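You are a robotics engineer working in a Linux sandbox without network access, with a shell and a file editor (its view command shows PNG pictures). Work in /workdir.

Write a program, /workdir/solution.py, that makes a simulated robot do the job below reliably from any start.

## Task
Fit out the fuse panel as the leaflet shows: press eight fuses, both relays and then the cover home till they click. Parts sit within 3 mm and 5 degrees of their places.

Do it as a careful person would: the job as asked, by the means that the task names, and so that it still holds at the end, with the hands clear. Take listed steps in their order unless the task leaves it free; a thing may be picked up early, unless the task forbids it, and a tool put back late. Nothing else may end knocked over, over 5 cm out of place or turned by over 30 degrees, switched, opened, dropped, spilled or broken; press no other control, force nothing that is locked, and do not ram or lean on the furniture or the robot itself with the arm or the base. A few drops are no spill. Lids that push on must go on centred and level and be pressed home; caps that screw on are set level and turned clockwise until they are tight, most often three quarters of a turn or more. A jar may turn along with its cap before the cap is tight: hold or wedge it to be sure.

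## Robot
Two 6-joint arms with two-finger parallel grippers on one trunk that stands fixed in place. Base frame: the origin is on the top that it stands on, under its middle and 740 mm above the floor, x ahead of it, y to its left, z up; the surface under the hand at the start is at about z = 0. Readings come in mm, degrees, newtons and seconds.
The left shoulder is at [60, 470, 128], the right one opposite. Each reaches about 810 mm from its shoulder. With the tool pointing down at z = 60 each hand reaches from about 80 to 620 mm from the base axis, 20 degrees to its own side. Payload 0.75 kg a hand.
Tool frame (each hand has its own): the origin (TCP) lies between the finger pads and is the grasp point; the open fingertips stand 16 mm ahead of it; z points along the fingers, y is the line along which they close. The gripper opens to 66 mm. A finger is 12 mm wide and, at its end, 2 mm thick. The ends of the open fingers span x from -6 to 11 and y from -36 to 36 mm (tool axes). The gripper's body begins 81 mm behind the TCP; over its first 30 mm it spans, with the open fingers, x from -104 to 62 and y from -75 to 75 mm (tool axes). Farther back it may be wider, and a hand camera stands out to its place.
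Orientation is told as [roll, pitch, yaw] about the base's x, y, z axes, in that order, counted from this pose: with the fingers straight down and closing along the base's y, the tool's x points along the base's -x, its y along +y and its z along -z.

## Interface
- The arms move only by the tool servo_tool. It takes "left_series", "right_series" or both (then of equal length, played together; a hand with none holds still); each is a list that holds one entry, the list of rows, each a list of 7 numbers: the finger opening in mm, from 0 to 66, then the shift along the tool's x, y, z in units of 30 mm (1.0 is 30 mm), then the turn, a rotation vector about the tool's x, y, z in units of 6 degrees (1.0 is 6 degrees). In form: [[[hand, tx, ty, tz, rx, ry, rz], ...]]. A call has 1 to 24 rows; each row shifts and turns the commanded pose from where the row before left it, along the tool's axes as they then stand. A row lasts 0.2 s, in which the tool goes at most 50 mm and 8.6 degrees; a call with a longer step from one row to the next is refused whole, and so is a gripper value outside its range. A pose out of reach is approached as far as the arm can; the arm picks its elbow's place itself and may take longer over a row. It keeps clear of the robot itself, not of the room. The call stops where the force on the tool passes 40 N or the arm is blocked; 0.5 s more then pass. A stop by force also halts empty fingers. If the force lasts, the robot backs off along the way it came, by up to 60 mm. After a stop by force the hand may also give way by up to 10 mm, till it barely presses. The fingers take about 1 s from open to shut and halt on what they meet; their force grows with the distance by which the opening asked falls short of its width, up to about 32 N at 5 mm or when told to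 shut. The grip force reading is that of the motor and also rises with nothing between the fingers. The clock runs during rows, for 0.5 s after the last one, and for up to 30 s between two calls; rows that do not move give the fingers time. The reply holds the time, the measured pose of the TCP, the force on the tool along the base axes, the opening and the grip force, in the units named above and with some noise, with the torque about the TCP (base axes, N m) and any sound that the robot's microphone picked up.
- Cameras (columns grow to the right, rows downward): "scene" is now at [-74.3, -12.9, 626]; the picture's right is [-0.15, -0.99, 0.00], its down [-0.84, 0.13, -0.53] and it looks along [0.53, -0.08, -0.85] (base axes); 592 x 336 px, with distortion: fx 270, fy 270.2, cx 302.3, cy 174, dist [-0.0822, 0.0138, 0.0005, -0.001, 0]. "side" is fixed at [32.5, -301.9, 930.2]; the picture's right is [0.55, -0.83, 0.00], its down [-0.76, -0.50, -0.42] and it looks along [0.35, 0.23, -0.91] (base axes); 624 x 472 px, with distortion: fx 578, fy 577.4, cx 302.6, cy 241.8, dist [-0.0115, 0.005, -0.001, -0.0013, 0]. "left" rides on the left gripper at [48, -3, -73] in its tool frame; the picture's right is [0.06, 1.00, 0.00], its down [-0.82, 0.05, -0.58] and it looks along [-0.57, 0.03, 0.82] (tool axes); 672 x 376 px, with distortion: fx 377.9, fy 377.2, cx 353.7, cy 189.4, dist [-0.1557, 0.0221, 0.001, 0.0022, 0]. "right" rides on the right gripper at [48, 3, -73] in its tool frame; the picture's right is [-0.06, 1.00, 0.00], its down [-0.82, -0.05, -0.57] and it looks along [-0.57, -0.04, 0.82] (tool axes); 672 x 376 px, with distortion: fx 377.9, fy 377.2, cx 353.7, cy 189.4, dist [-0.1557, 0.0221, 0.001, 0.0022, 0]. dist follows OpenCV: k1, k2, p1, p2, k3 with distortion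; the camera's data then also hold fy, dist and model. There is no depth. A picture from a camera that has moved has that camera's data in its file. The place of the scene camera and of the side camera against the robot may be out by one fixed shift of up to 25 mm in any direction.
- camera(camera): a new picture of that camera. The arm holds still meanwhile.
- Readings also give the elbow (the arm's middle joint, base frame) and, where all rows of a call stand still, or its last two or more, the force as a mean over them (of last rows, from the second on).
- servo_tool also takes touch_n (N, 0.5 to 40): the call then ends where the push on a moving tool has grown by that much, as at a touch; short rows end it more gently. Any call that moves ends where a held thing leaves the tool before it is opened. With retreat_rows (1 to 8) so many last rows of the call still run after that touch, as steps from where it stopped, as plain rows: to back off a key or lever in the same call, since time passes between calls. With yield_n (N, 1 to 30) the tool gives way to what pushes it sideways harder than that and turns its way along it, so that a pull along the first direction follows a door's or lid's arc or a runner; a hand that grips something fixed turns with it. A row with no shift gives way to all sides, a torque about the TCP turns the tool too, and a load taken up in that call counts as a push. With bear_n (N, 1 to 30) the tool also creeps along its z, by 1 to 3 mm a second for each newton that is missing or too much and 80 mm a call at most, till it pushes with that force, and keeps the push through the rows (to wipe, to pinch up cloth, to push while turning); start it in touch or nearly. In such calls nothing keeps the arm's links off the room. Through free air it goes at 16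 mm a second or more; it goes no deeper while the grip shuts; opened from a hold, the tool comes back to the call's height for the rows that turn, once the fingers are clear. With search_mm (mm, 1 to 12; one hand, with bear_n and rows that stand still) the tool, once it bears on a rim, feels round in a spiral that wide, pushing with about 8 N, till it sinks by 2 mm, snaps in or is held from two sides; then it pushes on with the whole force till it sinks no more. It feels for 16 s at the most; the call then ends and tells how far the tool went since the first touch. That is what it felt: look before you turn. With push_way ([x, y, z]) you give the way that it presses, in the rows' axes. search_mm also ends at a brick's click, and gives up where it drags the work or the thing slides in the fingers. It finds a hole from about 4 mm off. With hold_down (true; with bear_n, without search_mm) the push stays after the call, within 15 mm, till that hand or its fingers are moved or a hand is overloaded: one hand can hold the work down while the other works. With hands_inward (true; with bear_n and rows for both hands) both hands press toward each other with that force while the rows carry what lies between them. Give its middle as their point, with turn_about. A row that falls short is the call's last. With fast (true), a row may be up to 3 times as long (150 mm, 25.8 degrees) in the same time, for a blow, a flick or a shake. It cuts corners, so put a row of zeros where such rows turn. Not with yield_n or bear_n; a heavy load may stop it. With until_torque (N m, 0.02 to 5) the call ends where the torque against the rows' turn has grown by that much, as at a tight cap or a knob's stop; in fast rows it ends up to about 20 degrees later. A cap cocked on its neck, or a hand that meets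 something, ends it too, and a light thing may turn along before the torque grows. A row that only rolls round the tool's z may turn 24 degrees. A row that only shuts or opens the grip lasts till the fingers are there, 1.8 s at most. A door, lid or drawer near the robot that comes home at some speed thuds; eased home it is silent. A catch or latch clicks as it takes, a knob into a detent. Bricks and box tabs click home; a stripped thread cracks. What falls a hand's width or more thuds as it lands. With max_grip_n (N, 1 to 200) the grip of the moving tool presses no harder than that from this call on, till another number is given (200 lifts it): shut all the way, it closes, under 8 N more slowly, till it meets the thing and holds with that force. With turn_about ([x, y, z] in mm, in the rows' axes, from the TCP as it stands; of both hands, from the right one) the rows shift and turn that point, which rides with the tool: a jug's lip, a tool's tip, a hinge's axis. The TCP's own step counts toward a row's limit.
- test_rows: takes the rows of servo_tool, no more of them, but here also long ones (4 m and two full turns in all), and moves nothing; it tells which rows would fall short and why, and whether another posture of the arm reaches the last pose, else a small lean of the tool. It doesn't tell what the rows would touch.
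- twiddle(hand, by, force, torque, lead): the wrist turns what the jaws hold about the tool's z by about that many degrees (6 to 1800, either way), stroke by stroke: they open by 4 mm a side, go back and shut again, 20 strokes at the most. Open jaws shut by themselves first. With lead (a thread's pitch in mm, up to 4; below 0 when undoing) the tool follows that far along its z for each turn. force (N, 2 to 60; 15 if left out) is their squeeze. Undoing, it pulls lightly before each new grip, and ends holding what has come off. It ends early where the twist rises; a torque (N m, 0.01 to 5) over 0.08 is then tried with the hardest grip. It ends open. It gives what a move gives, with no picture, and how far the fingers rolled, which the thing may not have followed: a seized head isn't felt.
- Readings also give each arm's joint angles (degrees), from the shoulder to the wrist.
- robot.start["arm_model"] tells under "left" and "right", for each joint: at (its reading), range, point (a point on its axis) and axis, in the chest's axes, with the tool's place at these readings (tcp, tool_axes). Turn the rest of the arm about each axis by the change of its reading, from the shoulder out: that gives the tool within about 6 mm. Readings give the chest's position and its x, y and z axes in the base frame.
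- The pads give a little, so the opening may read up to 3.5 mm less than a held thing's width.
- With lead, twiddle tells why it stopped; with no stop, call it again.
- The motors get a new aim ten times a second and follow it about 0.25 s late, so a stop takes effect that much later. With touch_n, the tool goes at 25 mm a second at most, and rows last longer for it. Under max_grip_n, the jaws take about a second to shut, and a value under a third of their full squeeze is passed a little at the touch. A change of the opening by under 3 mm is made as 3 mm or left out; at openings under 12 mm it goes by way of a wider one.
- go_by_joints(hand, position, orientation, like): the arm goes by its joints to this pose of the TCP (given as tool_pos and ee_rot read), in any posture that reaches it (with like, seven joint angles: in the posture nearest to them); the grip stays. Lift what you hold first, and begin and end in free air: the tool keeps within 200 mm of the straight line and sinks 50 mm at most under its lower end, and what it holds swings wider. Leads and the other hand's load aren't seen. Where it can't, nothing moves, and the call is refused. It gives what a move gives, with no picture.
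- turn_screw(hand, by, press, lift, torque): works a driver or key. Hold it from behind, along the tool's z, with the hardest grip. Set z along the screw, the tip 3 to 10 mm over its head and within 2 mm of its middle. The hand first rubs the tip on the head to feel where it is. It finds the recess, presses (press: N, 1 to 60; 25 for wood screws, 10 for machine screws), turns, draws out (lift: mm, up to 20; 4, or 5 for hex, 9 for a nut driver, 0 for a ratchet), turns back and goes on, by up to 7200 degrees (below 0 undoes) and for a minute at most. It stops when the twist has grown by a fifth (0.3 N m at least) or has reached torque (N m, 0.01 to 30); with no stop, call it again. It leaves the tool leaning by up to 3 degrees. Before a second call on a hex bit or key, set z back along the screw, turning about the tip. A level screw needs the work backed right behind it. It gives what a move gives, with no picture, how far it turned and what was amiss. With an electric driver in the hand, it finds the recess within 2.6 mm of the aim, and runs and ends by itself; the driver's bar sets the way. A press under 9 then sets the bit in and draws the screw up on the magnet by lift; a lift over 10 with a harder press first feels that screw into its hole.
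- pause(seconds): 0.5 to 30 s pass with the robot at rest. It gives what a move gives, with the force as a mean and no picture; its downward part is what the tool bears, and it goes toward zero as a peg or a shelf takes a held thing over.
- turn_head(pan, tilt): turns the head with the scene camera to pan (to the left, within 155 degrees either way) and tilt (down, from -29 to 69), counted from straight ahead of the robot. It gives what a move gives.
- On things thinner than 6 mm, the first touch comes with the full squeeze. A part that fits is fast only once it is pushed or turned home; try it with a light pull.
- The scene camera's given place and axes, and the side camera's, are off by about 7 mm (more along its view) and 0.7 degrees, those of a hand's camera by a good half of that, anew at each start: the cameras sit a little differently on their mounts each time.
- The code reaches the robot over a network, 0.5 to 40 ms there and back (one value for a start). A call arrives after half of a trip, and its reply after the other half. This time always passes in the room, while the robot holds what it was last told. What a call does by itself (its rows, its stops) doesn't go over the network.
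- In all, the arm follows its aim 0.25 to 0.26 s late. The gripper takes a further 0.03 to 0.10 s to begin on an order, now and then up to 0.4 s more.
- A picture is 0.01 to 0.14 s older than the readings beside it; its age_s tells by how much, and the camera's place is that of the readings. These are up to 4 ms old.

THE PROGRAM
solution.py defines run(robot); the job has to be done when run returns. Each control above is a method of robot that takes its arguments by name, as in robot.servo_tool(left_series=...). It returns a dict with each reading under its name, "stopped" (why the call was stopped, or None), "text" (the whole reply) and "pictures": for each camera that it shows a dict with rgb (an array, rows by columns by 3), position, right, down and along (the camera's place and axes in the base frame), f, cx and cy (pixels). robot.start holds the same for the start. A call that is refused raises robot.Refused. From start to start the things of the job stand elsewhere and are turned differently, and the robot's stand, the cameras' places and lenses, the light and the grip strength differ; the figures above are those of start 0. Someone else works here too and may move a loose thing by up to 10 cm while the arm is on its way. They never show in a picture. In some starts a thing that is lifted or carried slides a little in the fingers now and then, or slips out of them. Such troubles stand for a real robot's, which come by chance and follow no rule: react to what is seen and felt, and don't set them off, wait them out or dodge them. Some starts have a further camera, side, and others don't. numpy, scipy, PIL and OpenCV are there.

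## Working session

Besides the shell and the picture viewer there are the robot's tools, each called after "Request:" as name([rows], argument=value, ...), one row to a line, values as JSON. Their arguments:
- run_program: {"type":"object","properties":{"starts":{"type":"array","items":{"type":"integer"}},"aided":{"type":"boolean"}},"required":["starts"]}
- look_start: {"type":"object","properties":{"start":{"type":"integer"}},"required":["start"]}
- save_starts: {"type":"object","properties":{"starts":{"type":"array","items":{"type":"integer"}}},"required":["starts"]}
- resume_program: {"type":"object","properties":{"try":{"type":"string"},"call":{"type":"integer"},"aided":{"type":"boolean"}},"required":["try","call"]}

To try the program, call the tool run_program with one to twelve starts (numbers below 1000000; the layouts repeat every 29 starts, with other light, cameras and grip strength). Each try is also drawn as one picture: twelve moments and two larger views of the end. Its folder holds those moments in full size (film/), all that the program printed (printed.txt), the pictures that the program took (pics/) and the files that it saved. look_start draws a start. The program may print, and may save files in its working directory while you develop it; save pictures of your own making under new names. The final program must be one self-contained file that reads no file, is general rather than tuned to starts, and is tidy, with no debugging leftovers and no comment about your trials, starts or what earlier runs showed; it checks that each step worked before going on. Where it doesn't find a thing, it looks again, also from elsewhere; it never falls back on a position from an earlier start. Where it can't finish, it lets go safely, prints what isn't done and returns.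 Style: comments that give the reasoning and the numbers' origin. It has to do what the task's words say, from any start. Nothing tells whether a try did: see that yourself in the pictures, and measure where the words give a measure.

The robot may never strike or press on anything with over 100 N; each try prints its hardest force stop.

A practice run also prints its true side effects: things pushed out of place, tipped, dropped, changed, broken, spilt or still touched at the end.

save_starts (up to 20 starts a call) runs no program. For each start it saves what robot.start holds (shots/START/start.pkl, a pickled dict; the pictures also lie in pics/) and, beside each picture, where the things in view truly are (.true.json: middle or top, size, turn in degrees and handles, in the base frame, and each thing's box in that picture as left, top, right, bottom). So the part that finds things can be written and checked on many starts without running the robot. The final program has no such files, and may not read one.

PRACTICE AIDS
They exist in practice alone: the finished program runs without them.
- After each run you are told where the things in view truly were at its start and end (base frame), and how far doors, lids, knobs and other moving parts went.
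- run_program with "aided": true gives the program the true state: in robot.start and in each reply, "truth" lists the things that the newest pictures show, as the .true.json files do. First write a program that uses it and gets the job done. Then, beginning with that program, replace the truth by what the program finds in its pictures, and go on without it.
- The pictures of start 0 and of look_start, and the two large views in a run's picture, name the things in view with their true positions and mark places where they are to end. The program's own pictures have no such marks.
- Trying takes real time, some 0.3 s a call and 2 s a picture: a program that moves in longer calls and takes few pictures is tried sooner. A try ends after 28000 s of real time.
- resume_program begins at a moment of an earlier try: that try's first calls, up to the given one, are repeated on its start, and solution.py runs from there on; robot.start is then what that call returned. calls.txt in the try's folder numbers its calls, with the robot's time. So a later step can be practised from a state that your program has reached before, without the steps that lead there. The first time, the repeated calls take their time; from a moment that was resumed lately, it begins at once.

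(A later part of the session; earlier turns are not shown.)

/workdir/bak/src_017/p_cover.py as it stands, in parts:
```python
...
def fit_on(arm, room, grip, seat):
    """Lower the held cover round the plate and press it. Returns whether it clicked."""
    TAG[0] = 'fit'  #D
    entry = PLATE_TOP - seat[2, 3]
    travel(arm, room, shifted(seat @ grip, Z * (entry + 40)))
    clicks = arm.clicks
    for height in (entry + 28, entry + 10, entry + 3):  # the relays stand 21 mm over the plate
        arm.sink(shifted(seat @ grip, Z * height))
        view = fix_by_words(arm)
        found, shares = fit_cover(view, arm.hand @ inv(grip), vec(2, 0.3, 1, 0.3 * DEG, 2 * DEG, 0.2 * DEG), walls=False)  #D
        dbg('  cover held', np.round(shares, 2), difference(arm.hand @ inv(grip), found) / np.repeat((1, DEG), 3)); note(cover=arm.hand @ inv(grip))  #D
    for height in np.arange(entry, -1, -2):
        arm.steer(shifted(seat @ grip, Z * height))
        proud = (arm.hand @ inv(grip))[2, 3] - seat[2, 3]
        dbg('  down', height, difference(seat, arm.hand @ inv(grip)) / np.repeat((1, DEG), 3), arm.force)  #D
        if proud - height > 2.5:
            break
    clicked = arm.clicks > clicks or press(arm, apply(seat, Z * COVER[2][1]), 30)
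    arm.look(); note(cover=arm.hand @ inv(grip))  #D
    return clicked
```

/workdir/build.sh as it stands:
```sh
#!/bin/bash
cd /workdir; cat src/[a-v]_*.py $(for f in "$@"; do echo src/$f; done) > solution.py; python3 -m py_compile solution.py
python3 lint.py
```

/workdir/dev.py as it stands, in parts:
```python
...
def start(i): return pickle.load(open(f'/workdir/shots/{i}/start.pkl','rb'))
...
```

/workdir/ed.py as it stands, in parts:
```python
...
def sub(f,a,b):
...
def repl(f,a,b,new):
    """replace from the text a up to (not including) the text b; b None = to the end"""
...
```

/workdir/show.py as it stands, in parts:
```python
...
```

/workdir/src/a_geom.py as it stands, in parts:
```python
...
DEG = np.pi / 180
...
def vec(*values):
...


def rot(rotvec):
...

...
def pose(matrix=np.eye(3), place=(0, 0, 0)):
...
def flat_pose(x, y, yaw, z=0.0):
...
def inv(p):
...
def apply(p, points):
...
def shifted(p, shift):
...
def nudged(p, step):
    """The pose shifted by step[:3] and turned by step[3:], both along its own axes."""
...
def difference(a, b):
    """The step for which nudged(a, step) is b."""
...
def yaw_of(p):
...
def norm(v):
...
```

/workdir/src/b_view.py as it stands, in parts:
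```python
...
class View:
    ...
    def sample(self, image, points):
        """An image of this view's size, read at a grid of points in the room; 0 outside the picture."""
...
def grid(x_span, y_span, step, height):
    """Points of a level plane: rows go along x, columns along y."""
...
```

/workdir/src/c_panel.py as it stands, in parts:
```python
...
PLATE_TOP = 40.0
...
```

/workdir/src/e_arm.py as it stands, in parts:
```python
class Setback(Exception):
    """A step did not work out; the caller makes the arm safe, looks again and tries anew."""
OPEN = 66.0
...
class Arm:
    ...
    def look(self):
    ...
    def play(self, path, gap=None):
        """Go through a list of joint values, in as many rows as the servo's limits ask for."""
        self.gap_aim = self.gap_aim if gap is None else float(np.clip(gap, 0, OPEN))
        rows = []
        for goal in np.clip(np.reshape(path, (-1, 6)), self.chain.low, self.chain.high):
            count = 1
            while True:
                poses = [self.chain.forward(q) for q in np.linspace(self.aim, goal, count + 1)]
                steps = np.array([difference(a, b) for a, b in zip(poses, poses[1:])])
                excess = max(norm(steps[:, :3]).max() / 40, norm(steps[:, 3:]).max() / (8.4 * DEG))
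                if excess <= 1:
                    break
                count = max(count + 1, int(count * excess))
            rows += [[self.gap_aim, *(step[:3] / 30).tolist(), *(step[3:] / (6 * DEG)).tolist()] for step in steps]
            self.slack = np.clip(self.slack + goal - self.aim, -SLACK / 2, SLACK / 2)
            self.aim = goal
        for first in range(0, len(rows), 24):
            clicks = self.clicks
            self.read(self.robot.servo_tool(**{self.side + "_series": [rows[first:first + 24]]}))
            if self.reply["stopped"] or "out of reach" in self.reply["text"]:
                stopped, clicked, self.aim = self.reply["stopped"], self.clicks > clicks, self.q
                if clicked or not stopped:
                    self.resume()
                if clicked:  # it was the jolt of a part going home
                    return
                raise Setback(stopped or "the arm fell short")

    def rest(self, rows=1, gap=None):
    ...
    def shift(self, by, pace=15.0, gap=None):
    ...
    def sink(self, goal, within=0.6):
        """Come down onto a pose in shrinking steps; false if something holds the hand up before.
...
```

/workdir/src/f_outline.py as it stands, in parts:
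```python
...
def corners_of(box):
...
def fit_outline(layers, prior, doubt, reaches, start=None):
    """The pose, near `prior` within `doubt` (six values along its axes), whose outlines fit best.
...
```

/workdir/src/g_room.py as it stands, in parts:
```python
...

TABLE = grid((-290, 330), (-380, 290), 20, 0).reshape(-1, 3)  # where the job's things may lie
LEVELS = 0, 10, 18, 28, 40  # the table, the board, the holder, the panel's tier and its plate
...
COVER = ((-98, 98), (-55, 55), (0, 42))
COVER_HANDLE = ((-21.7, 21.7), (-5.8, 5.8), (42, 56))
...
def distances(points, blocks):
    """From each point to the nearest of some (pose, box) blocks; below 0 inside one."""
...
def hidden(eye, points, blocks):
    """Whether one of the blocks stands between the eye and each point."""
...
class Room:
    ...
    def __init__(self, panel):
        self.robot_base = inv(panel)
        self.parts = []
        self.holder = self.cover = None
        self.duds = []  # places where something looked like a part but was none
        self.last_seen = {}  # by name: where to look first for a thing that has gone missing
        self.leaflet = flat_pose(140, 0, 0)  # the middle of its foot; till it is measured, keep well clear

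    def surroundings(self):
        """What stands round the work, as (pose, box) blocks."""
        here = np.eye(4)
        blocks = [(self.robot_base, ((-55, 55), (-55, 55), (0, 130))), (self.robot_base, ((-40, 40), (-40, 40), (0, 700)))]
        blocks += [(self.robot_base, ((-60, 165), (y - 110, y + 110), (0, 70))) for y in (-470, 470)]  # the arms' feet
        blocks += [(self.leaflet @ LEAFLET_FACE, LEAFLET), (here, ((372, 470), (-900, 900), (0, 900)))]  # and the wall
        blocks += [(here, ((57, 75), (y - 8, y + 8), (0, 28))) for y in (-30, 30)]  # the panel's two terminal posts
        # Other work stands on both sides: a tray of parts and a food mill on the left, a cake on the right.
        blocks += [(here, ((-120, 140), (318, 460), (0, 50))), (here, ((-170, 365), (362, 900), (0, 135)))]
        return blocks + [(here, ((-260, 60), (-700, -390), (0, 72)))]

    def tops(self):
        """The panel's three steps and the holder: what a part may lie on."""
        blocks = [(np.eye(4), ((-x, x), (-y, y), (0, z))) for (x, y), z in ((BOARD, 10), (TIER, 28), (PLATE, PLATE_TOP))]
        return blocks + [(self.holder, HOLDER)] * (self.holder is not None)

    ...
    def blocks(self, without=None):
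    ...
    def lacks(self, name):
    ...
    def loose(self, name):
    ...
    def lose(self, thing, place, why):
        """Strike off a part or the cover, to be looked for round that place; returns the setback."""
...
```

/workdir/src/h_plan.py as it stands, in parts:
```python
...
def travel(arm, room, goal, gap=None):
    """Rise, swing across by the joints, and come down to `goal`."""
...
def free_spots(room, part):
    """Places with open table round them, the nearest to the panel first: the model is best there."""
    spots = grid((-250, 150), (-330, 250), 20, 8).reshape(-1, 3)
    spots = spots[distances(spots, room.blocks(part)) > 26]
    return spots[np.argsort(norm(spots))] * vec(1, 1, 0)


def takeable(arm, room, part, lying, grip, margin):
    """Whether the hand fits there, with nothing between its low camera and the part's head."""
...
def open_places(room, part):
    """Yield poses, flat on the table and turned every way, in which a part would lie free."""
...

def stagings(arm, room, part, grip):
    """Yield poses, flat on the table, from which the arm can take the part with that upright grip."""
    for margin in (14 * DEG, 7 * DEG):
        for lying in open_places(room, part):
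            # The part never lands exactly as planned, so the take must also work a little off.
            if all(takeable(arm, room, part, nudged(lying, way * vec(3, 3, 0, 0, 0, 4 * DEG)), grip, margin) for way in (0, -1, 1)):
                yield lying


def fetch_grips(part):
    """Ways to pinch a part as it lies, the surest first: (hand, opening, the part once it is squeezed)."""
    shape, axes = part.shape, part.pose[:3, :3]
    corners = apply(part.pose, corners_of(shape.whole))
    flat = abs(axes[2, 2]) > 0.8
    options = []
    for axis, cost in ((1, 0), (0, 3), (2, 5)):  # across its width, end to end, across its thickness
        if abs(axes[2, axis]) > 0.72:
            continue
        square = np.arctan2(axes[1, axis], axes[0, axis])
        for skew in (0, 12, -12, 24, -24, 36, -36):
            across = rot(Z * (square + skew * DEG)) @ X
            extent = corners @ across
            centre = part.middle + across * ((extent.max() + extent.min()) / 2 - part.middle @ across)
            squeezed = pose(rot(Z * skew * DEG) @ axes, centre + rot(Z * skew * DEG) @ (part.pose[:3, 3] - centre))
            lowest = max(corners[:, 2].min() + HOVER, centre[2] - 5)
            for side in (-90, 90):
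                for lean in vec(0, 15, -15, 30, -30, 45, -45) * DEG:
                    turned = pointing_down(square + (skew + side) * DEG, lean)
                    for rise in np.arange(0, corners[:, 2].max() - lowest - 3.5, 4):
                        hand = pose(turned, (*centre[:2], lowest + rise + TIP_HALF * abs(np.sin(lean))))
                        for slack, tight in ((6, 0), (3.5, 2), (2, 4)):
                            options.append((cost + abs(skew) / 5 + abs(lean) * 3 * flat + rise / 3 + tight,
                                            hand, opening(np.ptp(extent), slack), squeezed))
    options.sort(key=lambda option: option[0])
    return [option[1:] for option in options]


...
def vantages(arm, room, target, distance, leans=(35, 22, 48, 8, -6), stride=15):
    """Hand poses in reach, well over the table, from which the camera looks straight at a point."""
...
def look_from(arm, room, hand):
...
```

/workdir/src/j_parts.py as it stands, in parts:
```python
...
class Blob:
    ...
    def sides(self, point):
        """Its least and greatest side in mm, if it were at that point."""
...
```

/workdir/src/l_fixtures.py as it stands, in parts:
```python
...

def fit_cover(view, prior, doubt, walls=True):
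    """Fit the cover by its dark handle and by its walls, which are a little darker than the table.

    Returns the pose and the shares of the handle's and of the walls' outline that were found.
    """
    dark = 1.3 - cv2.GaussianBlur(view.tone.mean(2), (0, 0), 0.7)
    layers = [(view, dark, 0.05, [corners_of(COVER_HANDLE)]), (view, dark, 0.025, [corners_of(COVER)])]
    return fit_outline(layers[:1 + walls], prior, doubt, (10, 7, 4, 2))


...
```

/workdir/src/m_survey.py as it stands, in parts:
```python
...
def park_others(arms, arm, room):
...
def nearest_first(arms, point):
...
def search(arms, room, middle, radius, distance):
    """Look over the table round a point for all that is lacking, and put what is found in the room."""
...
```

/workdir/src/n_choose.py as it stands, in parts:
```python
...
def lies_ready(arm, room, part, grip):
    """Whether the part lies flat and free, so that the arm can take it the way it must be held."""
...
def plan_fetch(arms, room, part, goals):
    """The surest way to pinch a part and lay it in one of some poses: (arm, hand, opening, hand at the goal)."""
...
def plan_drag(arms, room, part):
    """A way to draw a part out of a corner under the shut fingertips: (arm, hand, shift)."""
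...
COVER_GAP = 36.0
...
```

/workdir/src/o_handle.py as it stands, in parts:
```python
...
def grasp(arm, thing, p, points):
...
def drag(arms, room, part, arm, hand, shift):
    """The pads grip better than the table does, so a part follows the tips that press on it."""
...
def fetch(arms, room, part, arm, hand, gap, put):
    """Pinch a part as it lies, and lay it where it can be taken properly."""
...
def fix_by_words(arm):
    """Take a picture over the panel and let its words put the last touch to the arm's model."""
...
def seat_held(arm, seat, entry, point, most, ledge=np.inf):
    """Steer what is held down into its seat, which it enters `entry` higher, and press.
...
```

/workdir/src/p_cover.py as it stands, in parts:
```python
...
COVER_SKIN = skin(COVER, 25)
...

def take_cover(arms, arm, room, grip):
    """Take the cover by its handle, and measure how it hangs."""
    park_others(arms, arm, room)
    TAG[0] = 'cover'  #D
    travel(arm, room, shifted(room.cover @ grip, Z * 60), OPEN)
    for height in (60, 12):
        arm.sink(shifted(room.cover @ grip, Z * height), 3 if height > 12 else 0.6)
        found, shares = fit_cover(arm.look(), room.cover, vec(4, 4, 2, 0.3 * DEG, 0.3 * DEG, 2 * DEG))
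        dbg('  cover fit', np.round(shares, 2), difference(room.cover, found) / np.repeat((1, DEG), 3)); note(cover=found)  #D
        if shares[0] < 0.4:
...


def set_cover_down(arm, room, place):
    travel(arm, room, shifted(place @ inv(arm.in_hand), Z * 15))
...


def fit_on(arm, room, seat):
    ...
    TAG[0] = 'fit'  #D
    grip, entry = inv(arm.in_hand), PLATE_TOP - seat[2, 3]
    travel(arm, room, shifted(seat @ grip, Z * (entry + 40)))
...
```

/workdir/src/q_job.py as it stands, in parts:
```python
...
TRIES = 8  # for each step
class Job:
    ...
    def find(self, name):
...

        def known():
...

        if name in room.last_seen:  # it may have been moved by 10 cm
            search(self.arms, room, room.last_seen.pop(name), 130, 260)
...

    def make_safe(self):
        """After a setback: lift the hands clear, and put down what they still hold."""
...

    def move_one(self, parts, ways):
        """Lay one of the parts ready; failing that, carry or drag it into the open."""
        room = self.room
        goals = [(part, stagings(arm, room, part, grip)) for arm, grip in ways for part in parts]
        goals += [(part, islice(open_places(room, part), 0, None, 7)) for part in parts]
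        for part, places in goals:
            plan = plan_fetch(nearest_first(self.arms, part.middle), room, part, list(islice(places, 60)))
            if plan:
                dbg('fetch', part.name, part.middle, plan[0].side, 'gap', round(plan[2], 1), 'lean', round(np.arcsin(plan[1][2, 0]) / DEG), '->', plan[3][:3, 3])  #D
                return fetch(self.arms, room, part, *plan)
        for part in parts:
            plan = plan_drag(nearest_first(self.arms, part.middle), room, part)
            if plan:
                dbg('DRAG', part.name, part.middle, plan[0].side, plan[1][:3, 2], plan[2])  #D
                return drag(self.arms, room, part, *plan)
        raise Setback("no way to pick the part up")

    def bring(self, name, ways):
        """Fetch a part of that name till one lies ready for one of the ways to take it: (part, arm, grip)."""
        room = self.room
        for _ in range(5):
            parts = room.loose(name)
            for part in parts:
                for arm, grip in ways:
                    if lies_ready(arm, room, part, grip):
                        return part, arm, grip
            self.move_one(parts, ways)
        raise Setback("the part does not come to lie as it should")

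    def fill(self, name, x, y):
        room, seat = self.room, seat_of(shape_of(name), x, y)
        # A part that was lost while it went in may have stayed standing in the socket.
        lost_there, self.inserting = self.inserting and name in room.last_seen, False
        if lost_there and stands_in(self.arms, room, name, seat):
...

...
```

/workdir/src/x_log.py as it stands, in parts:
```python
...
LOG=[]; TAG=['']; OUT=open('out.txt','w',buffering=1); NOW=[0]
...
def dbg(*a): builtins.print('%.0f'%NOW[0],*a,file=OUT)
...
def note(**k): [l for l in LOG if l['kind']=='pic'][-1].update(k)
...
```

```bash
cd /workdir && cat ed.py && cat > e1.py <<'E'
from ed import *
sub('g_room','TABLE = grid((-290, 330), (-380, 290), 20, 0)','TABLE = grid((-290, 350), (-460, 340), 20, 0)')
repl('g_room','        # Other work stands on both sides','    def tops(self)','''        # Other work stands on both sides. Left: a tray of parts, a food mill and its leaflet. Right: a cake on a slate.
        boxes = [((-120, 140), (316, 460), (0, 50)), ((-120, 175), (362, 900), (0, 135)), ((175, 372), (385, 900), (0, 270)),
                 ((-155, -25), (-575, -346), (0, 9)), ((-127, -53), (-550, -370), (0, 70)), ((-260, 372), (-900, -575), (0, 70))]
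        return blocks + [(here, box) for box in boxes]

''')
sub('g_room','''        self.last_seen = {}''','''        self.awkward = []  # places where a part was laid down but could then not be taken
        self.last_seen = {}''')
sub('h_plan','''    spots = spots[distances(spots, room.blocks(part)) > 26]
''','''    spots = spots[distances(spots, room.blocks(part)) > 26]
    for place in room.awkward:
        spots = spots[norm(spots - place) > 30]
''')
repl('h_plan','def stagings','def fetch_grips','''def stagings(arm, room, part, grip):
    """Yield poses, flat on the table, from which the arm can take the part with that upright grip."""
    # The part never lands exactly as planned, so the take must also work a little off.
    offs = [np.zeros(6)] + [vec(3 * a, 3 * b, 0, 0, 0, 6 * DEG * c) for a, b, c in product((-1, 1), repeat=3)]
    for margin in (14 * DEG, 7 * DEG):
        for lying in open_places(room, part):
            if all(takeable(arm, room, part, nudged(lying, off), grip, margin) for off in offs):
                yield lying


''')
repl('q_job','    def move_one','    def fill','''    def move_one(self, parts, ways):
        """Lay one of the parts ready; failing that, carry or drag it into the open. Returns which."""
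        room = self.room
        goals = [(part, stagings(arm, room, part, grip)) for arm, grip in ways for part in parts]
        goals += [(part, islice(open_places(room, part), 0, None, 7)) for part in parts]
        for part, places in goals:
            plan = plan_fetch(nearest_first(self.arms, part.middle), room, part, list(islice(places, 60)))
            if plan:
                dbg('fetch', part.name, part.middle, plan[0].side, 'gap', round(plan[2], 1), 'lean', round(np.arcsin(plan[1][2, 0]) / DEG), '->', plan[3][:3, 3])  #D
                fetch(self.arms, room, part, *plan)
                return part
        for part in parts:
            plan = plan_drag(nearest_first(self.arms, part.middle), room, part)
            if plan:
                dbg('DRAG', part.name, part.middle, plan[0].side, plan[1][:3, 2], plan[2])  #D
                drag(self.arms, room, part, *plan)
                return part
        raise Setback("no way to pick the part up")

    def bring(self, name, ways):
        """Fetch a part of that name till one lies ready for one of the ways to take it: (part, arm, grip)."""
        room, moved = self.room, None
        for count in range(5):
            parts = room.loose(name)
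            for part, (arm, grip) in product(parts, ways):
                if lies_ready(arm, room, part, grip):
                    return part, arm, grip
            if count > 1:  # the first move may only have freed it, or toppled it any way round
                room.awkward.append(moved.middle)
            moved = self.move_one(parts, ways)
        raise Setback("the part does not come to lie as it should")

''')
repl('q_job','        if name in room.last_seen:  # it may','    def make_safe','''        if name == "cover" and name in room.last_seen:
            room.cover = find_fallen_cover(self.arms, room, room.last_seen[name])
        if name in room.last_seen and room.lacks(name):  # it may have been moved by 10 cm
            search(self.arms, room, room.last_seen[name], 130, 260)
        for distance in (300, 240):
            if not known() or room.holder is None:
                search(self.arms, room, np.zeros(3), 900, distance)
        if not known():
            raise Setback(f"no {name} is to be seen")
        room.last_seen.pop(name, None)

''')
sub('l_fixtures','''def fit_cover(view, prior, doubt, walls=True):''','''def darkness(view):
    return 1.3 - cv2.GaussianBlur(view.tone.mean(2), (0, 0), 0.7)


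def fit_cover(view, prior, doubt, walls=True):''')
sub('l_fixtures','''    dark = 1.3 - cv2.GaussianBlur(view.tone.mean(2), (0, 0), 0.7)
    layers''','''    dark = darkness(view)
    layers''')
repl('p_cover','def take_cover','def set_cover_down','''def views_from_round(arms, room, target, count):
    """Pictures of a point from 17 degrees over the level, from sides as unlike as may be."""
    options = [(arm, hand) for arm in arms for hand in vantages(arm, room, target, 280, (-38,))
               if not hidden((hand @ inv(arm.tips))[:3, 3], target[None], room.surroundings())[0]]
    ways = np.array([(hand @ inv(arm.tips))[:3, 2] for arm, hand in options])
    chosen, views = [0] if options else [], []
    while 0 < len(chosen) < min(count, len(options)):
        chosen.append((ways @ ways[chosen].T).max(1).argmin())
    for arm, hand in (options[k] for k in sorted(chosen)):
        park_others(arms, arm, room)
        views.append(look_from(arm, room, hand))
    return views


def find_fallen_cover(arms, room, point):
    """The pose of a cover near that point, which may lie askew on other things; None if it is not there.

    From above its handle is as dark as the panel. But nothing else that high up is dark from every side.
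    """
    TAG[0] = 'fallen'  #D
    target = vec(*point[:2], 75)
    views = views_from_round(arms, room, target, 5)
    if len(views) < 3:
        return None
    cells = target + np.stack([grid((-110, 110), (-110, 110), 3, z) for z in range(-45, 50, 3)])
    sheet = np.vstack(cells)
    dark = sum(view.sample(np.clip(4 * darkness(view) - 2.6, 0, 1) * view.clear, sheet) for view in views)
    seen = sum(view.sample(view.clear, sheet) for view in views)
    aloft = [distances(layer.reshape(-1, 3), room.tops() + room.surroundings()) > 26 for layer in cells]  # over the relays
    score = ndimage.gaussian_filter((dark / (seen + 1)).reshape(cells.shape[:3]) * np.reshape(aloft, cells.shape[:3]), 1)
    labels, _ = ndimage.label(score >= 0.85 * score.max())
    bar = cells[labels == labels.flat[score.argmax()]]
    along = np.linalg.eigh(np.cov(bar[:, :2].T, bias=True))[1][:, 1]
    rough = flat_pose(*bar.mean(0)[:2], np.arctan2(along[1], along[0]), bar.mean(0)[2])
    middle = np.mean(COVER_HANDLE, axis=1)
    layers = [(view, darkness(view), 0.05, [corners_of(COVER_HANDLE) - middle]) for view in views]
    found, shares = fit_outline(layers, rough, np.repeat((5, 15 * DEG), 3), (10, 7, 4, 3, 3))
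    dbg('  fallen', score.max(), len(bar), rough[:3, 3], found[:3, 3], Rotation.from_matrix(found[:3, :3]).as_euler('xyz', degrees=True), np.round(shares, 2))  #D
    found = found @ pose(place=-middle)
    for l in [l for l in LOG if l['kind'] == 'pic'][-len(views):]: l['cover'] = found  #D
    if np.mean(shares) < 0.3:
        return None
    on_table = found[2, 3] < 4 and found[2, 2] > np.cos(5 * DEG)
    return flat_pose(*found[:2, 3], yaw_of(found)) if on_table else found


def check_cover(arm, view):
    """Measure where the handle sits in the fingers. A tilt hardly shows, so it is left as it was."""
    hand = view.pose @ arm.tips
    found, (share,) = fit_cover(view, hand @ arm.in_hand, vec(3, 1, 3, 0.1 * DEG, 0.2 * DEG, DEG), walls=False)
    dbg('  cover held', round(share, 2), difference(hand @ arm.in_hand, found) / np.repeat((1, DEG), 3)); note(cover=found)  #D
    if share < 0.4:
        raise Setback("the cover does not hang in the fingers as it should")
    arm.in_hand = inv(hand) @ found


def take_cover(arms, arm, room, grip):
    """Take the cover by its handle, and measure how it hangs."""
    park_others(arms, arm, room)
    TAG[0] = 'cover'  #D
    travel(arm, room, shifted(room.cover @ grip, Z * 60), OPEN)
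    on_table = abs(room.cover[2, 3]) < 4 and room.cover[2, 2] > 0.9999
    for height in (60, 12) if on_table else ():  # only there does its handle show well from above
        arm.sink(shifted(room.cover @ grip, Z * height), 3 if height > 12 else 0.6)
        found, shares = fit_cover(arm.look(), room.cover, vec(4, 4, 2, 0.3 * DEG, 0.3 * DEG, 2 * DEG))
        dbg('  cover fit', np.round(shares, 2), difference(room.cover, found) / np.repeat((1, DEG), 3)); note(cover=found)  #D
        if shares[0] < 0.4:
            raise room.lose(COVER, room.cover[:3, 3], "the cover is no longer there")
        room.cover = flat_pose(*found[:2, 3], yaw_of(found), found[2, 3])
    arm.rest(1, COVER_GAP)
    arm.sink(room.cover @ grip)
    dbg('  sunk', arm.hand[:3, 3] - (room.cover @ grip)[:3, 3], arm.force)  #D
    if arm.hand[2, 3] > (room.cover @ grip)[2, 3] + 6:
        raise room.lose(COVER, room.cover[:3, 3], "the fingers landed on something")
    grasp(arm, COVER, room.cover, COVER_SKIN)
    arm.shift(Z * 30)
    check_cover(arm, arm.look())


''')
repl('p_cover','''    grip, entry = inv(arm.in_hand)''','''        if clicked:''','''    entry = PLATE_TOP - seat[2, 3]
    travel(arm, room, shifted(seat @ inv(arm.in_hand), Z * (entry + 40)))
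    # It has 2 mm of play round the plate. An unseen tilt in the fingers shifts its rim lengthwise.
    for along in (0, 2.5, -2.5):
        aimed = seat @ pose(place=along * X)
        for height in (entry + 28, entry + 10, entry + 3):  # the relays stand 21 mm over the plate
            arm.sink(shifted(aimed @ inv(arm.in_hand), Z * height))
            check_cover(arm, fix_by_words(arm))
        clicked, _ = seat_held(arm, aimed, entry, apply(seat, Z * COVER[2][1]), 33)
        arm.look(); note(cover=arm.hand @ arm.in_hand)  #D
''')
E
python3 e1.py && cat > src/x_drop.py <<'E'

# test hook: let go of the held thing near the panel now and then
RNG=[None]; DROPS={}
def drop(arm,room,name,where):
    DROPS[name]=DROPS.get(name,0)+1
    travel(arm,room,where); arm.rest()
    dbg('DROP',name,(arm.hand@arm.in_hand)[:3,3])
    arm.rest(1,arm.gap+14); arm.rest(3); arm.shift(Z*20)
    raise Setback('test drop')
_fit_on,_insert,_run2=fit_on,insert,run
def fit_on(arm,room,seat):
    r=RNG[0]
    if DROPS.get('cover',0)<NCOVER:
        drop(arm,room,'cover',shifted(pose(rot(Z*r.uniform(-.3,.3)))@seat@inv(arm.in_hand),vec(r.uniform(-50,15),r.uniform(-40,70),r.uniform(42,70))))
    _fit_on(arm,room,seat)
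def insert(arm,room,part,seat):
    r=RNG[0]; key=(part.name,*seat[:2,3].tolist())
    if DROPS.get(key,0)<NPART(part.name):
        drop(arm,room,key,shifted(seat@inv(arm.in_hand),vec(r.uniform(-25,5),r.uniform(-15,15),r.uniform(35,70))))
    _insert(arm,room,part,seat)
def run(robot):
    RNG[0]=np.random.default_rng(int(abs(robot.start['left_tool_pos'][0]*1000+robot.start['right_tool_pos'][1]*77)))
    _run2(robot)
E
cat > src/x_m1.py <<'E'
NCOVER=3; NPART=lambda n:0
def fill(self,name,x,y):
    if name=='relay' and x<0 or name=='green': _fill(self,name,x,y)
_fill,Job.fill=Job.fill,fill
E
./build.sh x_log.py x_drop.py x_m1.py
```

```text
def rd(f): return open('/workdir/src/'+f).read()
def wr(f,s): open('/workdir/src/'+f,'w').write(s)
def sub(f,a,b):
    s=rd(f); assert a in s,(f,a); wr(f,s.replace(a,b))
def repl(f,a,b,new):
    """replace from the text a up to (not including) the text b; b None = to the end"""
    s=rd(f); i=s.index(a); j=len(s) if b is None else s.index(b,i+1); wr(f,s[:i]+new+s[j:])Traceback (most recent call last):
  File "/workdir/e1.py", line 2, in <module>
    sub('g_room','TABLE = grid((-290, 330), (-380, 290), 20, 0)','TABLE = grid((-290, 350), (-460, 340), 20, 0)')
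    ~~~^^^^^^^^^^^^^^^^^^^^^^^^^^^^^^^^^^^^^^^^^^^^^^^^^^^^^^^^^^^^^^^^^^^^^^^^^^^^^^^^^^^^^^^^^^^^^^^^^^^^^^^^^^
  File "/workdir/ed.py", line 4, in sub
    s=rd(f); assert a in s,(f,a); wr(f,s.replace(a,b))
  File "/workdir/ed.py", line 1, in rd
    def rd(f): return open('/workdir/src/'+f).read()
                      ~~~~^^^^^^^^^^^^^^^^^^^
FileNotFoundError: [Errno 2] No such file or directory: '/workdir/src/g_room'
cat: src/x_drop.py: No such file or directory
```

```bash
cd /workdir && sed -i "s|open('/workdir/src/'+f)|open('/workdir/src/'+f.removesuffix('.py')+'.py')|; s|open('/workdir/src/'+f,'w')|open('/workdir/src/'+f.removesuffix('.py')+'.py','w')|" ed.py && python3 e1.py; cat > src/x_drop.py <<'E'

# test hook: let go of the held thing near the panel now and then
RNG=[None]; DROPS={}
def drop(arm,room,name,where):
    DROPS[name]=DROPS.get(name,0)+1
    travel(arm,room,where); arm.rest()
    dbg('DROP',name,(arm.hand@arm.in_hand)[:3,3])
    arm.rest(1,arm.gap+14); arm.rest(3); arm.shift(Z*20)
    raise Setback('test drop')
_fit_on,_insert,_run2=fit_on,insert,run
def fit_on(arm,room,seat):
    r=RNG[0]
    if DROPS.get('cover',0)<NCOVER:
        drop(arm,room,'cover',shifted(pose(rot(Z*r.uniform(-.3,.3)))@seat@inv(arm.in_hand),vec(r.uniform(-50,15),r.uniform(-40,70),r.uniform(42,70))))
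    _fit_on(arm,room,seat)
def insert(arm,room,part,seat):
    r=RNG[0]; key=(part.name,*seat[:2,3].tolist())
    if DROPS.get(key,0)<NPART(part.name):
        drop(arm,room,key,shifted(seat@inv(arm.in_hand),vec(r.uniform(-25,5),r.uniform(-15,15),r.uniform(35,70))))
    _insert(arm,room,part,seat)
def run(robot):
    RNG[0]=np.random.default_rng(int(abs(robot.start['left_tool_pos'][0]*1000+robot.start['right_tool_pos'][1]*77)))
    _run2(robot)
E
./build.sh x_log.py x_drop.py x_m1.py
```

```text
(no output)
```

Request:
run_program(starts=[1,6,5,25], aided=true)

```text
start 1: the program ran to its end; ended at 745 s after 522 calls; force stops 0; side effects: none; picture: runs/020_start1/film.png
truly, at the start (base frame, mm): red blade fuse middle [407.0, -395.0, 3.0], turned 58.0 degrees; blue blade fuse middle [498.0, -79.0, 3.0], turned -133.0 degrees; orange blade fuse middle [444.0, -169.0, 3.0], turned -116.0 degrees; green blade fuse middle [509.0, -330.0, 3.0], turned -66.0 degrees; brown blade fuse middle [501.0, -174.0, 3.0], turned 89.0 degrees; yellow blade fuse middle [133.0, -301.0, 3.0], turned -174.0 degrees; red blade fuse middle [226.0, -72.0, 3.0], turned 28.0 degrees; blue blade fuse middle [457.0, -44.0, 3.0], turned -95.0 degrees; relay middle [232.0, 20.0, 8.0], turned -175.0 degrees; relay middle [237.0, -146.0, 8.0], turned -163.0 degrees; clear panel cover middle [331.0, 171.0, 28.0], turned 176.0 degrees; purple blade fuse middle [335.0, -239.0, 18.0], turned -90.0 degrees; fuse holder middle [355.0, -260.0, 9.0], turned -90.0 degrees; white blade fuse middle [263.0, -281.0, 18.0], turned -90.0 degrees; brass crank nut middle [410.0, 290.0, 16.0], turned -90.0 degrees; leaflet middle [629.0, -60.0, 133.0], turned -90.0 degrees
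truly, at the end (base frame, mm): red blade fuse middle [407.0, -395.0, 3.0], turned 58.0 degrees; blue blade fuse middle [498.0, -79.0, 3.0], turned -133.0 degrees; orange blade fuse middle [444.0, -169.0, 3.0], turned -116.0 degrees; green blade fuse middle [385.0, -87.0, 40.0], turned 90.0 degrees; brown blade fuse middle [501.0, -174.0, 3.0], turned 89.0 degrees; yellow blade fuse middle [133.0, -301.0, 3.0], turned -174.0 degrees; red blade fuse middle [226.0, -72.0, 3.0], turned 28.0 degrees; blue blade fuse middle [457.0, -44.0, 3.0], turned -95.0 degrees; relay middle [232.0, 20.0, 8.0], turned -175.0 degrees; relay middle [338.0, -128.0, 47.0], turned 90.0 degrees; clear panel cover middle [355.0, -60.0, 58.0], turned -90.0 degrees; food mill bowl middle [377.0, 565.0, 66.0], turned -90.0 degrees; small pumpkin roll middle [265.0, -520.0, 37.0], turned -90.0 degrees; sugared slate board middle [265.0, -520.0, 4.0], turned -90.0 degrees; mill paddle middle [325.0, 325.0, 62.0], turned -90.0 degrees; bearing sleeve middle [410.0, 360.0, 32.0], turned -90.0 degrees
Setback: the part has slid in the fingers
Setback: test drop
Setback: test drop
Setback: test drop

start 6: the program ran to its end; ended at 676 s after 474 calls; force stops 0; side effects: none; picture: runs/020_start6/film.png
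truly, at the start (base frame, mm): red blade fuse middle [460.0, -105.0, 3.0], turned 139.0 degrees; blue blade fuse middle [350.0, -305.0, 3.0], turned -170.0 degrees; orange blade fuse middle [433.0, -301.0, 3.0], turned -18.0 degrees; green blade fuse middle [389.0, -322.0, 3.0], turned -24.0 degrees; brown blade fuse middle [199.0, -189.0, 3.0], turned 135.0 degrees; yellow blade fuse middle [511.0, -230.0, 3.0], turned 105.0 degrees; red blade fuse middle [231.0, 32.0, 3.0], turned 83.0 degrees; blue blade fuse middle [451.0, 14.0, 3.0], turned 2.0 degrees; relay middle [549.0, -335.0, 8.0], turned -127.0 degrees; relay middle [169.0, -66.0, 8.0], turned 101.0 degrees; clear panel cover middle [375.0, 190.0, 28.0], turned -6.0 degrees; purple blade fuse middle [335.0, -189.0, 18.0], turned -90.0 degrees; white blade fuse middle [263.0, -231.0, 18.0], turned -90.0 degrees; fuse holder middle [355.0, -210.0, 9.0], turned -90.0 degrees; leaflet middle [628.0, 15.0, 133.0], turned -92.0 degrees; small pumpkin roll middle [265.0, -470.0, 37.0], turned -90.0 degrees
truly, at the end (base frame, mm): red blade fuse middle [460.0, -105.0, 3.0], turned 139.0 degrees; blue blade fuse middle [350.0, -305.0, 3.0], turned -170.0 degrees; orange blade fuse middle [433.0, -301.0, 3.0], turned -18.0 degrees; green blade fuse middle [385.0, -37.0, 40.0], turned 90.0 degrees; brown blade fuse middle [199.0, -189.0, 3.0], turned 135.0 degrees; yellow blade fuse middle [511.0, -230.0, 3.0], turned 105.0 degrees; red blade fuse middle [242.0, 31.0, 3.0], turned 102.0 degrees; blue blade fuse middle [451.0, 14.0, 3.0], turned 2.0 degrees; relay middle [338.0, -78.0, 47.0], turned 90.0 degrees; relay middle [168.0, -67.0, 8.0], turned 101.0 degrees; clear panel cover middle [355.0, -10.0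, 58.0], turned -90.0 degrees; small pumpkin roll middle [265.0, -470.0, 37.0], turned -90.0 degrees; mill paddle middle [325.0, 375.0, 62.0], turned -90.0 degrees; food mill bowl middle [377.0, 615.0, 66.0], turned -90.0 degrees; sugared slate board middle [265.0, -470.0, 4.0], turned -90.0 degrees; bearing sleeve middle [410.0, 410.0, 32.0], turned -90.0 degrees
Setback: test drop
Setback: test drop
Setback: test drop

start 5: the program ran to its end; ended at 670 s after 478 calls; force stops 0; side effects: none; picture: runs/020_start5/film.png
truly, at the start (base frame, mm): red blade fuse middle [438.0, -338.0, 3.0], turned -128.0 degrees; blue blade fuse middle [479.0, -86.0, 3.0], turned -62.0 degrees; orange blade fuse middle [247.0, -102.0, 3.0], turned -10.0 degrees; green blade fuse middle [113.0, -129.0, 3.0], turned -57.0 degrees; brown blade fuse middle [139.0, -88.0, 3.0], turned -16.0 degrees; yellow blade fuse middle [456.0, -195.0, 3.0], turned -14.0 degrees; red blade fuse middle [197.0, -324.0, 3.0], turned -147.0 degrees; blue blade fuse middle [108.0, -269.0, 3.0], turned 107.0 degrees; relay middle [487.0, -347.0, 8.0], turned 38.0 degrees; relay middle [217.0, -148.0, 8.0], turned -91.0 degrees; clear panel cover middle [362.0, 141.0, 28.0], turned -6.0 degrees; food mill bowl middle [377.0, 566.0, 66.0], turned -90.0 degrees; small pumpkin roll middle [265.0, -520.0, 37.0], turned -90.0 degrees; bearing sleeve middle [410.0, 360.0, 32.0], turned -90.0 degrees; thumb nut middle [465.0, 365.0, 16.0], turned -90.0 degrees; sugared slate board middle [265.0, -520.0, 4.0], turned -90.0 degrees
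truly, at the end (base frame, mm): red blade fuse middle [438.0, -338.0, 3.0], turned -128.0 degrees; blue blade fuse middle [479.0, -86.0, 3.0], turned -62.0 degrees; orange blade fuse middle [246.0, -102.0, 3.0], turned -10.0 degrees; green blade fuse middle [385.0, -87.0, 40.0], turned 90.0 degrees; brown blade fuse middle [139.0, -88.0, 3.0], turned -16.0 degrees; yellow blade fuse middle [456.0, -195.0, 3.0], turned -14.0 degrees; red blade fuse middle [197.0, -324.0, 3.0], turned -147.0 degrees; blue blade fuse middle [108.0, -269.0, 3.0], turned 107.0 degrees; relay middle [338.0, -127.0, 47.0], turned 90.0 degrees; relay middle [217.0, -148.0, 8.0], turned -91.0 degrees; clear panel cover middle [355.0, -60.0, 58.0], turned 90.0 degrees; food mill bowl middle [377.0, 566.0, 66.0], turned -90.0 degrees; small pumpkin roll middle [265.0, -520.0, 37.0], turned -90.0 degrees; mill paddle middle [325.0, 325.0, 62.0], turned -90.0 degrees; sugared slate board middle [265.0, -520.0, 4.0], turned -90.0 degrees; bearing sleeve middle [410.0, 360.0, 32.0], turned -90.0 degrees
Setback: test drop
Setback: test drop
Setback: test drop

start 25: the program ran to its end; ended at 623 s after 465 calls; force stops 0; side effects: none; picture: runs/020_start25/film.png
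truly, at the start (base frame, mm): red blade fuse middle [284.0, -415.0, 3.0], turned -6.0 degrees; blue blade fuse middle [281.0, -251.0, 3.0], turned -173.0 degrees; orange blade fuse middle [470.0, 28.0, 3.0], turned 178.0 degrees; green blade fuse middle [229.0, -183.0, 3.0], turned 49.0 degrees; brown blade fuse middle [464.0, -265.0, 3.0], turned -73.0 degrees; yellow blade fuse middle [371.0, -270.0, 3.0], turned -129.0 degrees; red blade fuse middle [420.0, -455.0, 3.0], turned 133.0 degrees; blue blade fuse middle [478.0, -337.0, 3.0], turned 53.0 degrees; relay middle [541.0, -412.0, 8.0], turned -38.0 degrees; relay middle [202.0, -125.0, 8.0], turned -19.0 degrees; clear panel cover middle [251.0, 73.0, 28.0], turned 5.0 degrees; food mill bowl middle [377.0, 516.0, 66.0], turned -90.0 degrees; bearing sleeve middle [410.0, 310.0, 32.0], turned -90.0 degrees; thumb nut middle [465.0, 315.0, 16.0], turned -90.0 degrees; leaflet middle [629.0, 490.0, 133.0], turned -90.0 degrees; mill paddle middle [325.0, 275.0, 62.0], turned -90.0 degrees
truly, at the end (base frame, mm): red blade fuse middle [284.0, -415.0, 3.0], turned -6.0 degrees; blue blade fuse middle [281.0, -251.0, 3.0], turned -173.0 degrees; orange blade fuse middle [470.0, 28.0, 3.0], turned 178.0 degrees; green blade fuse middle [385.0, -137.0, 40.0], turned 90.0 degrees; brown blade fuse middle [464.0, -265.0, 3.0], turned -73.0 degrees; yellow blade fuse middle [371.0, -270.0, 3.0], turned -129.0 degrees; red blade fuse middle [420.0, -455.0, 3.0], turned 133.0 degrees; blue blade fuse middle [478.0, -337.0, 3.0], turned 53.0 degrees; relay middle [338.0, -179.0, 47.0], turned 90.0 degrees; relay middle [202.0, -125.0, 8.0], turned -19.0 degrees; clear panel cover middle [355.0, -110.0, 58.0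], turned 90.0 degrees; food mill bowl middle [377.0, 516.0, 66.0], turned -90.0 degrees; small pumpkin roll middle [265.0, -570.0, 37.0], turned -90.0 degrees; white blade fuse middle [227.0, -342.0, 18.0], turned -93.0 degrees; sugared slate board middle [265.0, -570.0, 4.0], turned -90.0 degrees; purple blade fuse middle [301.0, -303.0, 18.0], turned -93.0 degrees
Setback: test drop
Setback: test drop
Setback: test drop
```

```bash
cd /workdir && for s in 1 6 5 25; do echo == $s; grep -E "DROP|fallen|cover (held|left|right)|MISSED|search|END|RESULT cover" runs/020_start$s/out.txt | cut -c1-150; done | head -90; t=$(grep DROP runs/020_start6/out.txt | head -1 | cut -d' ' -f1); python3 show.py 020_start6 $t $((t+130)) 0 fallen cover
```

```text
== 1
175 search [0. 0. 0.] 900 16
498 cover left 24
520   cover held 0.88 [ 0.38 -0.03  0.03  0.01  0.06  0.11]
531 DROP cover [-25.24  51.37  90.66]
571   fallen 0.7990102 113 [-27.62  75.75  74.5 ] [-27.58  78.35  76.65] [-11.2   -1.18  71.79] [0.6  0.57 0.45 0.25 0.39]
571 cover right 0
585   cover held 0.77 [-0.02 -1.22 -1.87 -0.02 -0.02  1.01]
593 DROP cover [ -5.12 -10.15  70.08]
633   fallen 0.8050812 169 [-1.07 -6.54 84.87] [-0.2  -5.78 87.07] [ 2.24 -1.22 72.85] [0.65 0.73 0.95 0.24 0.11]
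633 cover right 0
648   cover held 0.66 [-0.04  0.6   0.51 -0.03 -0.01  0.41]
656 DROP cover [ 6.56 23.03 55.57]
696   fallen 0.8036309 198 [19.25 29.04 86.02] [17.16 27.21 88.11] [ 7.94  9.94 81.6 ] [0.49 0.56 0.62 0.03 0.33]
696 cover right 12
711   cover held 0.77 [ 1.66 -1.42  1.33  0.03 -0.06  1.62]
719   cover held 0.71 [-0.   -0.06  0.11  0.04 -0.01 -0.21]
723   cover held 0.71 [ 0.02  0.04 -0.05  0.05 -0.05 -0.14]
725   cover held 0.74 [ 0.03 -0.39  0.02  0.06 -0.02 -1.13]
740 RESULT cover
745 END cpu 46
== 6
174 search [0. 0. 0.] 900 14
442 cover left 12
466   cover held 0.86 [ 0.89 -0.12  0.31  0.    0.02  0.17]
477 DROP cover [-6.06 61.   75.68]
516   fallen 0.8140594 215 [25.73 70.65 78.89] [25.97 71.12 79.59] [14.46  9.2  88.92] [0.49 0.63 0.96 0.22 0.61]
516 cover left 12
528   cover held 0.76 [-0.39  0.17  2.38 -0.01  0.04  0.76]
532 DROP cover [-37.86  -0.59  83.11]
569   fallen 0.75505024 143 [-79.49 -28.77  61.57] [-79.32 -27.53  63.03] [-16.52  -0.77 111.15] [0.61 0.55 0.89 0.11 0.22]
569 cover right 0
585   cover held 0.68 [-0.05 -0.36  2.09 -0.03 -0.01  0.38]
594 DROP cover [-37.44  18.17  59.16]
628   fallen 0.7099643 166 [-58.86  16.1   80.44] [-57.22  13.74  81.65] [-12.88  10.   103.25] [0.76 0.47 0.36 0.29 0.44]
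628 cover right 0
648   cover held 0.65 [ 1.22 -0.2   2.15 -0.01  0.03 -0.51]
656   cover held 0.73 [ 0.01 -0.02 -0.1  -0.01  0.05 -0.02]
658   cover held 0.58 [-0.97 -0.25  3.55 -0.02 -0.02  0.19]
661   cover held 0.69 [ 1.02  0.28 -3.58  0.    0.   -0.27]
671 RESULT cover
676 END cpu 43
== 5
178 search [0. 0. 0.] 900 16
416 cover left 24
441   cover held 0.86 [-0.06 -0.36 -0.07  0.    0.05 -0.23]
452 DROP cover [-39.57  15.6   83.38]
493   fallen 0.78723615 173 [-82.36 -13.67  66.57] [-81.03 -16.06  69.26] [-16.01  -0.99 103.05] [0.52 0.65 0.68 0.72 0.71]
493 cover right 0
510   cover held 0.68 [-0.71 -1.61  1.89 -0.    0.    0.63]
519 DROP cover [-36.94 -30.13  77.09]
559   fallen 0.7634347 142 [-66.76 -36.45  72.49] [-65.81 -34.92  74.97] [-17.29  -7.57  87.64] [0.79 0.84 0.55 0.56 0.66]
559 cover right 0
577   cover held 0.84 [-0.12  0.18  0.87 -0.01  0.03 -0.62]
585 DROP cover [-22.3   17.73  74.48]
625   fallen 0.7140918 126 [-98.8   18.85  63.5 ] [-97.48  21.67  65.53] [-19.46   0.    81.32] [0.6  0.88 0.62 0.51 0.63]
625 cover right 0
641   cover held 0.65 [ 0.74  0.07  0.59 -0.02  0.04 -0.39]
649   cover held 0.75 [-0.   -0.08 -0.02 -0.03  0.03  0.01]
651   cover held 0.8 [ 0.01  0.12 -0.05 -0.    0.03 -0.57]
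653   cover held 0.81 [-0.04 -0.01  0.03  0.    0.03  0.04]
666 RESULT cover
670 END cpu 37
== 25
170 search [0. 0. 0.] 900 15
395 cover right 12
411   cover held 0.87 [-1.27 -1.18  0.17  0.01 -0.04  0.19]
416 DROP cover [-23.8   -3.89  79.21]
454   fallen 0.7668481 157 [-37.03   0.02  77.25] [-36.89  -0.13  79.36] [-4.02  0.46 88.3 ] [0.28 0.85 0.93 0.55 0.73]
454 cover right 0
470   cover held 0.67 [ 1.68 -0.68  2.88  0.01 -0.03  0.33]
478 DROP cover [-44.95  27.9   71.16]
516   fallen 0.7163377 224 [-97.81   1.32  63.66] [-100.96    0.72   64.83] [-18.75   0.33  89.03] [0.41 0.78 0.59 0.17 0.74]
516 cover right 0
532   cover held 0.82 [ 1.48 -0.89  1.3   0.02  0.02  0.25]
540 DROP cover [  1.23 -40.85  92.8 ]
577   fallen 0.72691244 110 [ 11.42 -48.13  84.11] [  9.85 -46.64  86.88] [ -1.91  -0.37 120.68] [0.25 0.58 0.87 0.32 0.64]
577 cover right 0
593   cover held 0.59 [ 0.36 -0.2   1.73  0.   -0.04  0.97]
603   cover held 0.77 [ 0.03  0.25 -0.07  0.01  0.09 -0.93]
606   cover held 0.71 [-0.06  0.07 -0.02  0.01  0.07  0.32]
607   cover held 0.78 [-0.03 -0.03  0.02 -0.01  0.04  0.03]
619 RESULT cover
623 END cpu 39
```

View /workdir/v/a.png

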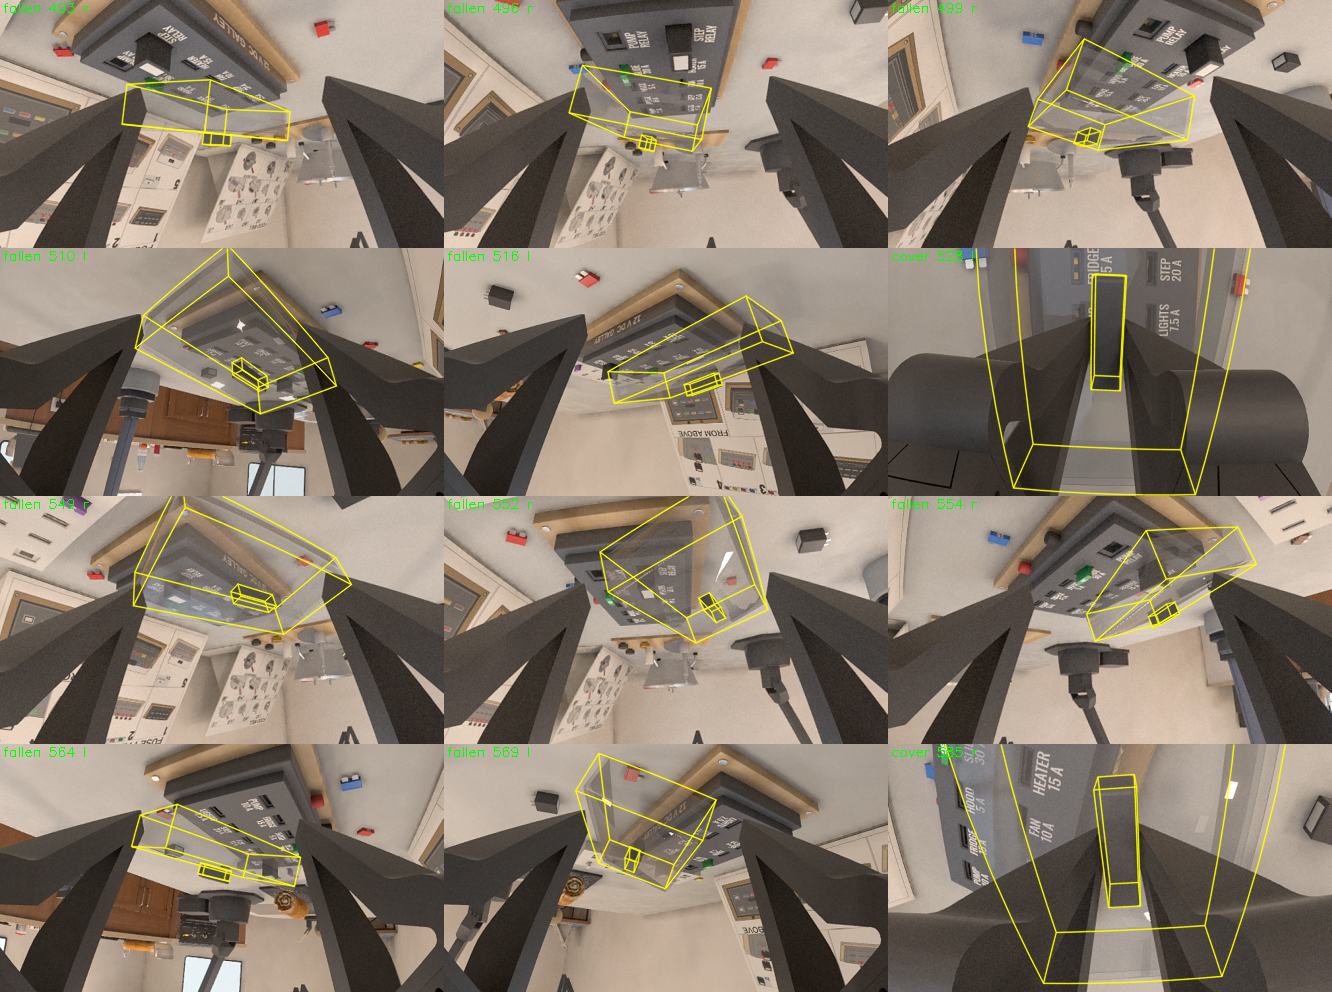

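```bash
cd /workdir && cat > e1.py <<'E'
from ed import *
sub('l_fixtures','def fit_cover(view, prior, doubt, walls=True):','def fit_cover(view, prior, doubt, walls=True, reaches=(10, 7, 4, 2)):')
sub('l_fixtures','prior, doubt, (10, 7, 4, 2))','prior, doubt, reaches)')
sub('p_cover','''    found, (share,) = fit_cover(view, hand @ arm.in_hand, vec(3, 1, 3, 0.1 * DEG, 0.2 * DEG, DEG), walls=False)
''','''    fits = [fit_cover(view, hand @ arm.in_hand, vec(3, 1, 3, 0.1 * DEG, 0.2 * DEG, DEG), False, reaches)
            for reaches in ((3, 2, 2), (16, 10, 7, 4, 2))]  # a wide search may be led astray by the words below
    found, (share,) = max(fits, key=lambda fit: fit[1])
''')
E
python3 e1.py; cat > src/x_m2.py <<'E'
NCOVER=0; NPART=lambda n:1; TRIES=4
E
./build.sh x_log.py x_drop.py x_m2.py
```

```text
(no output)
```

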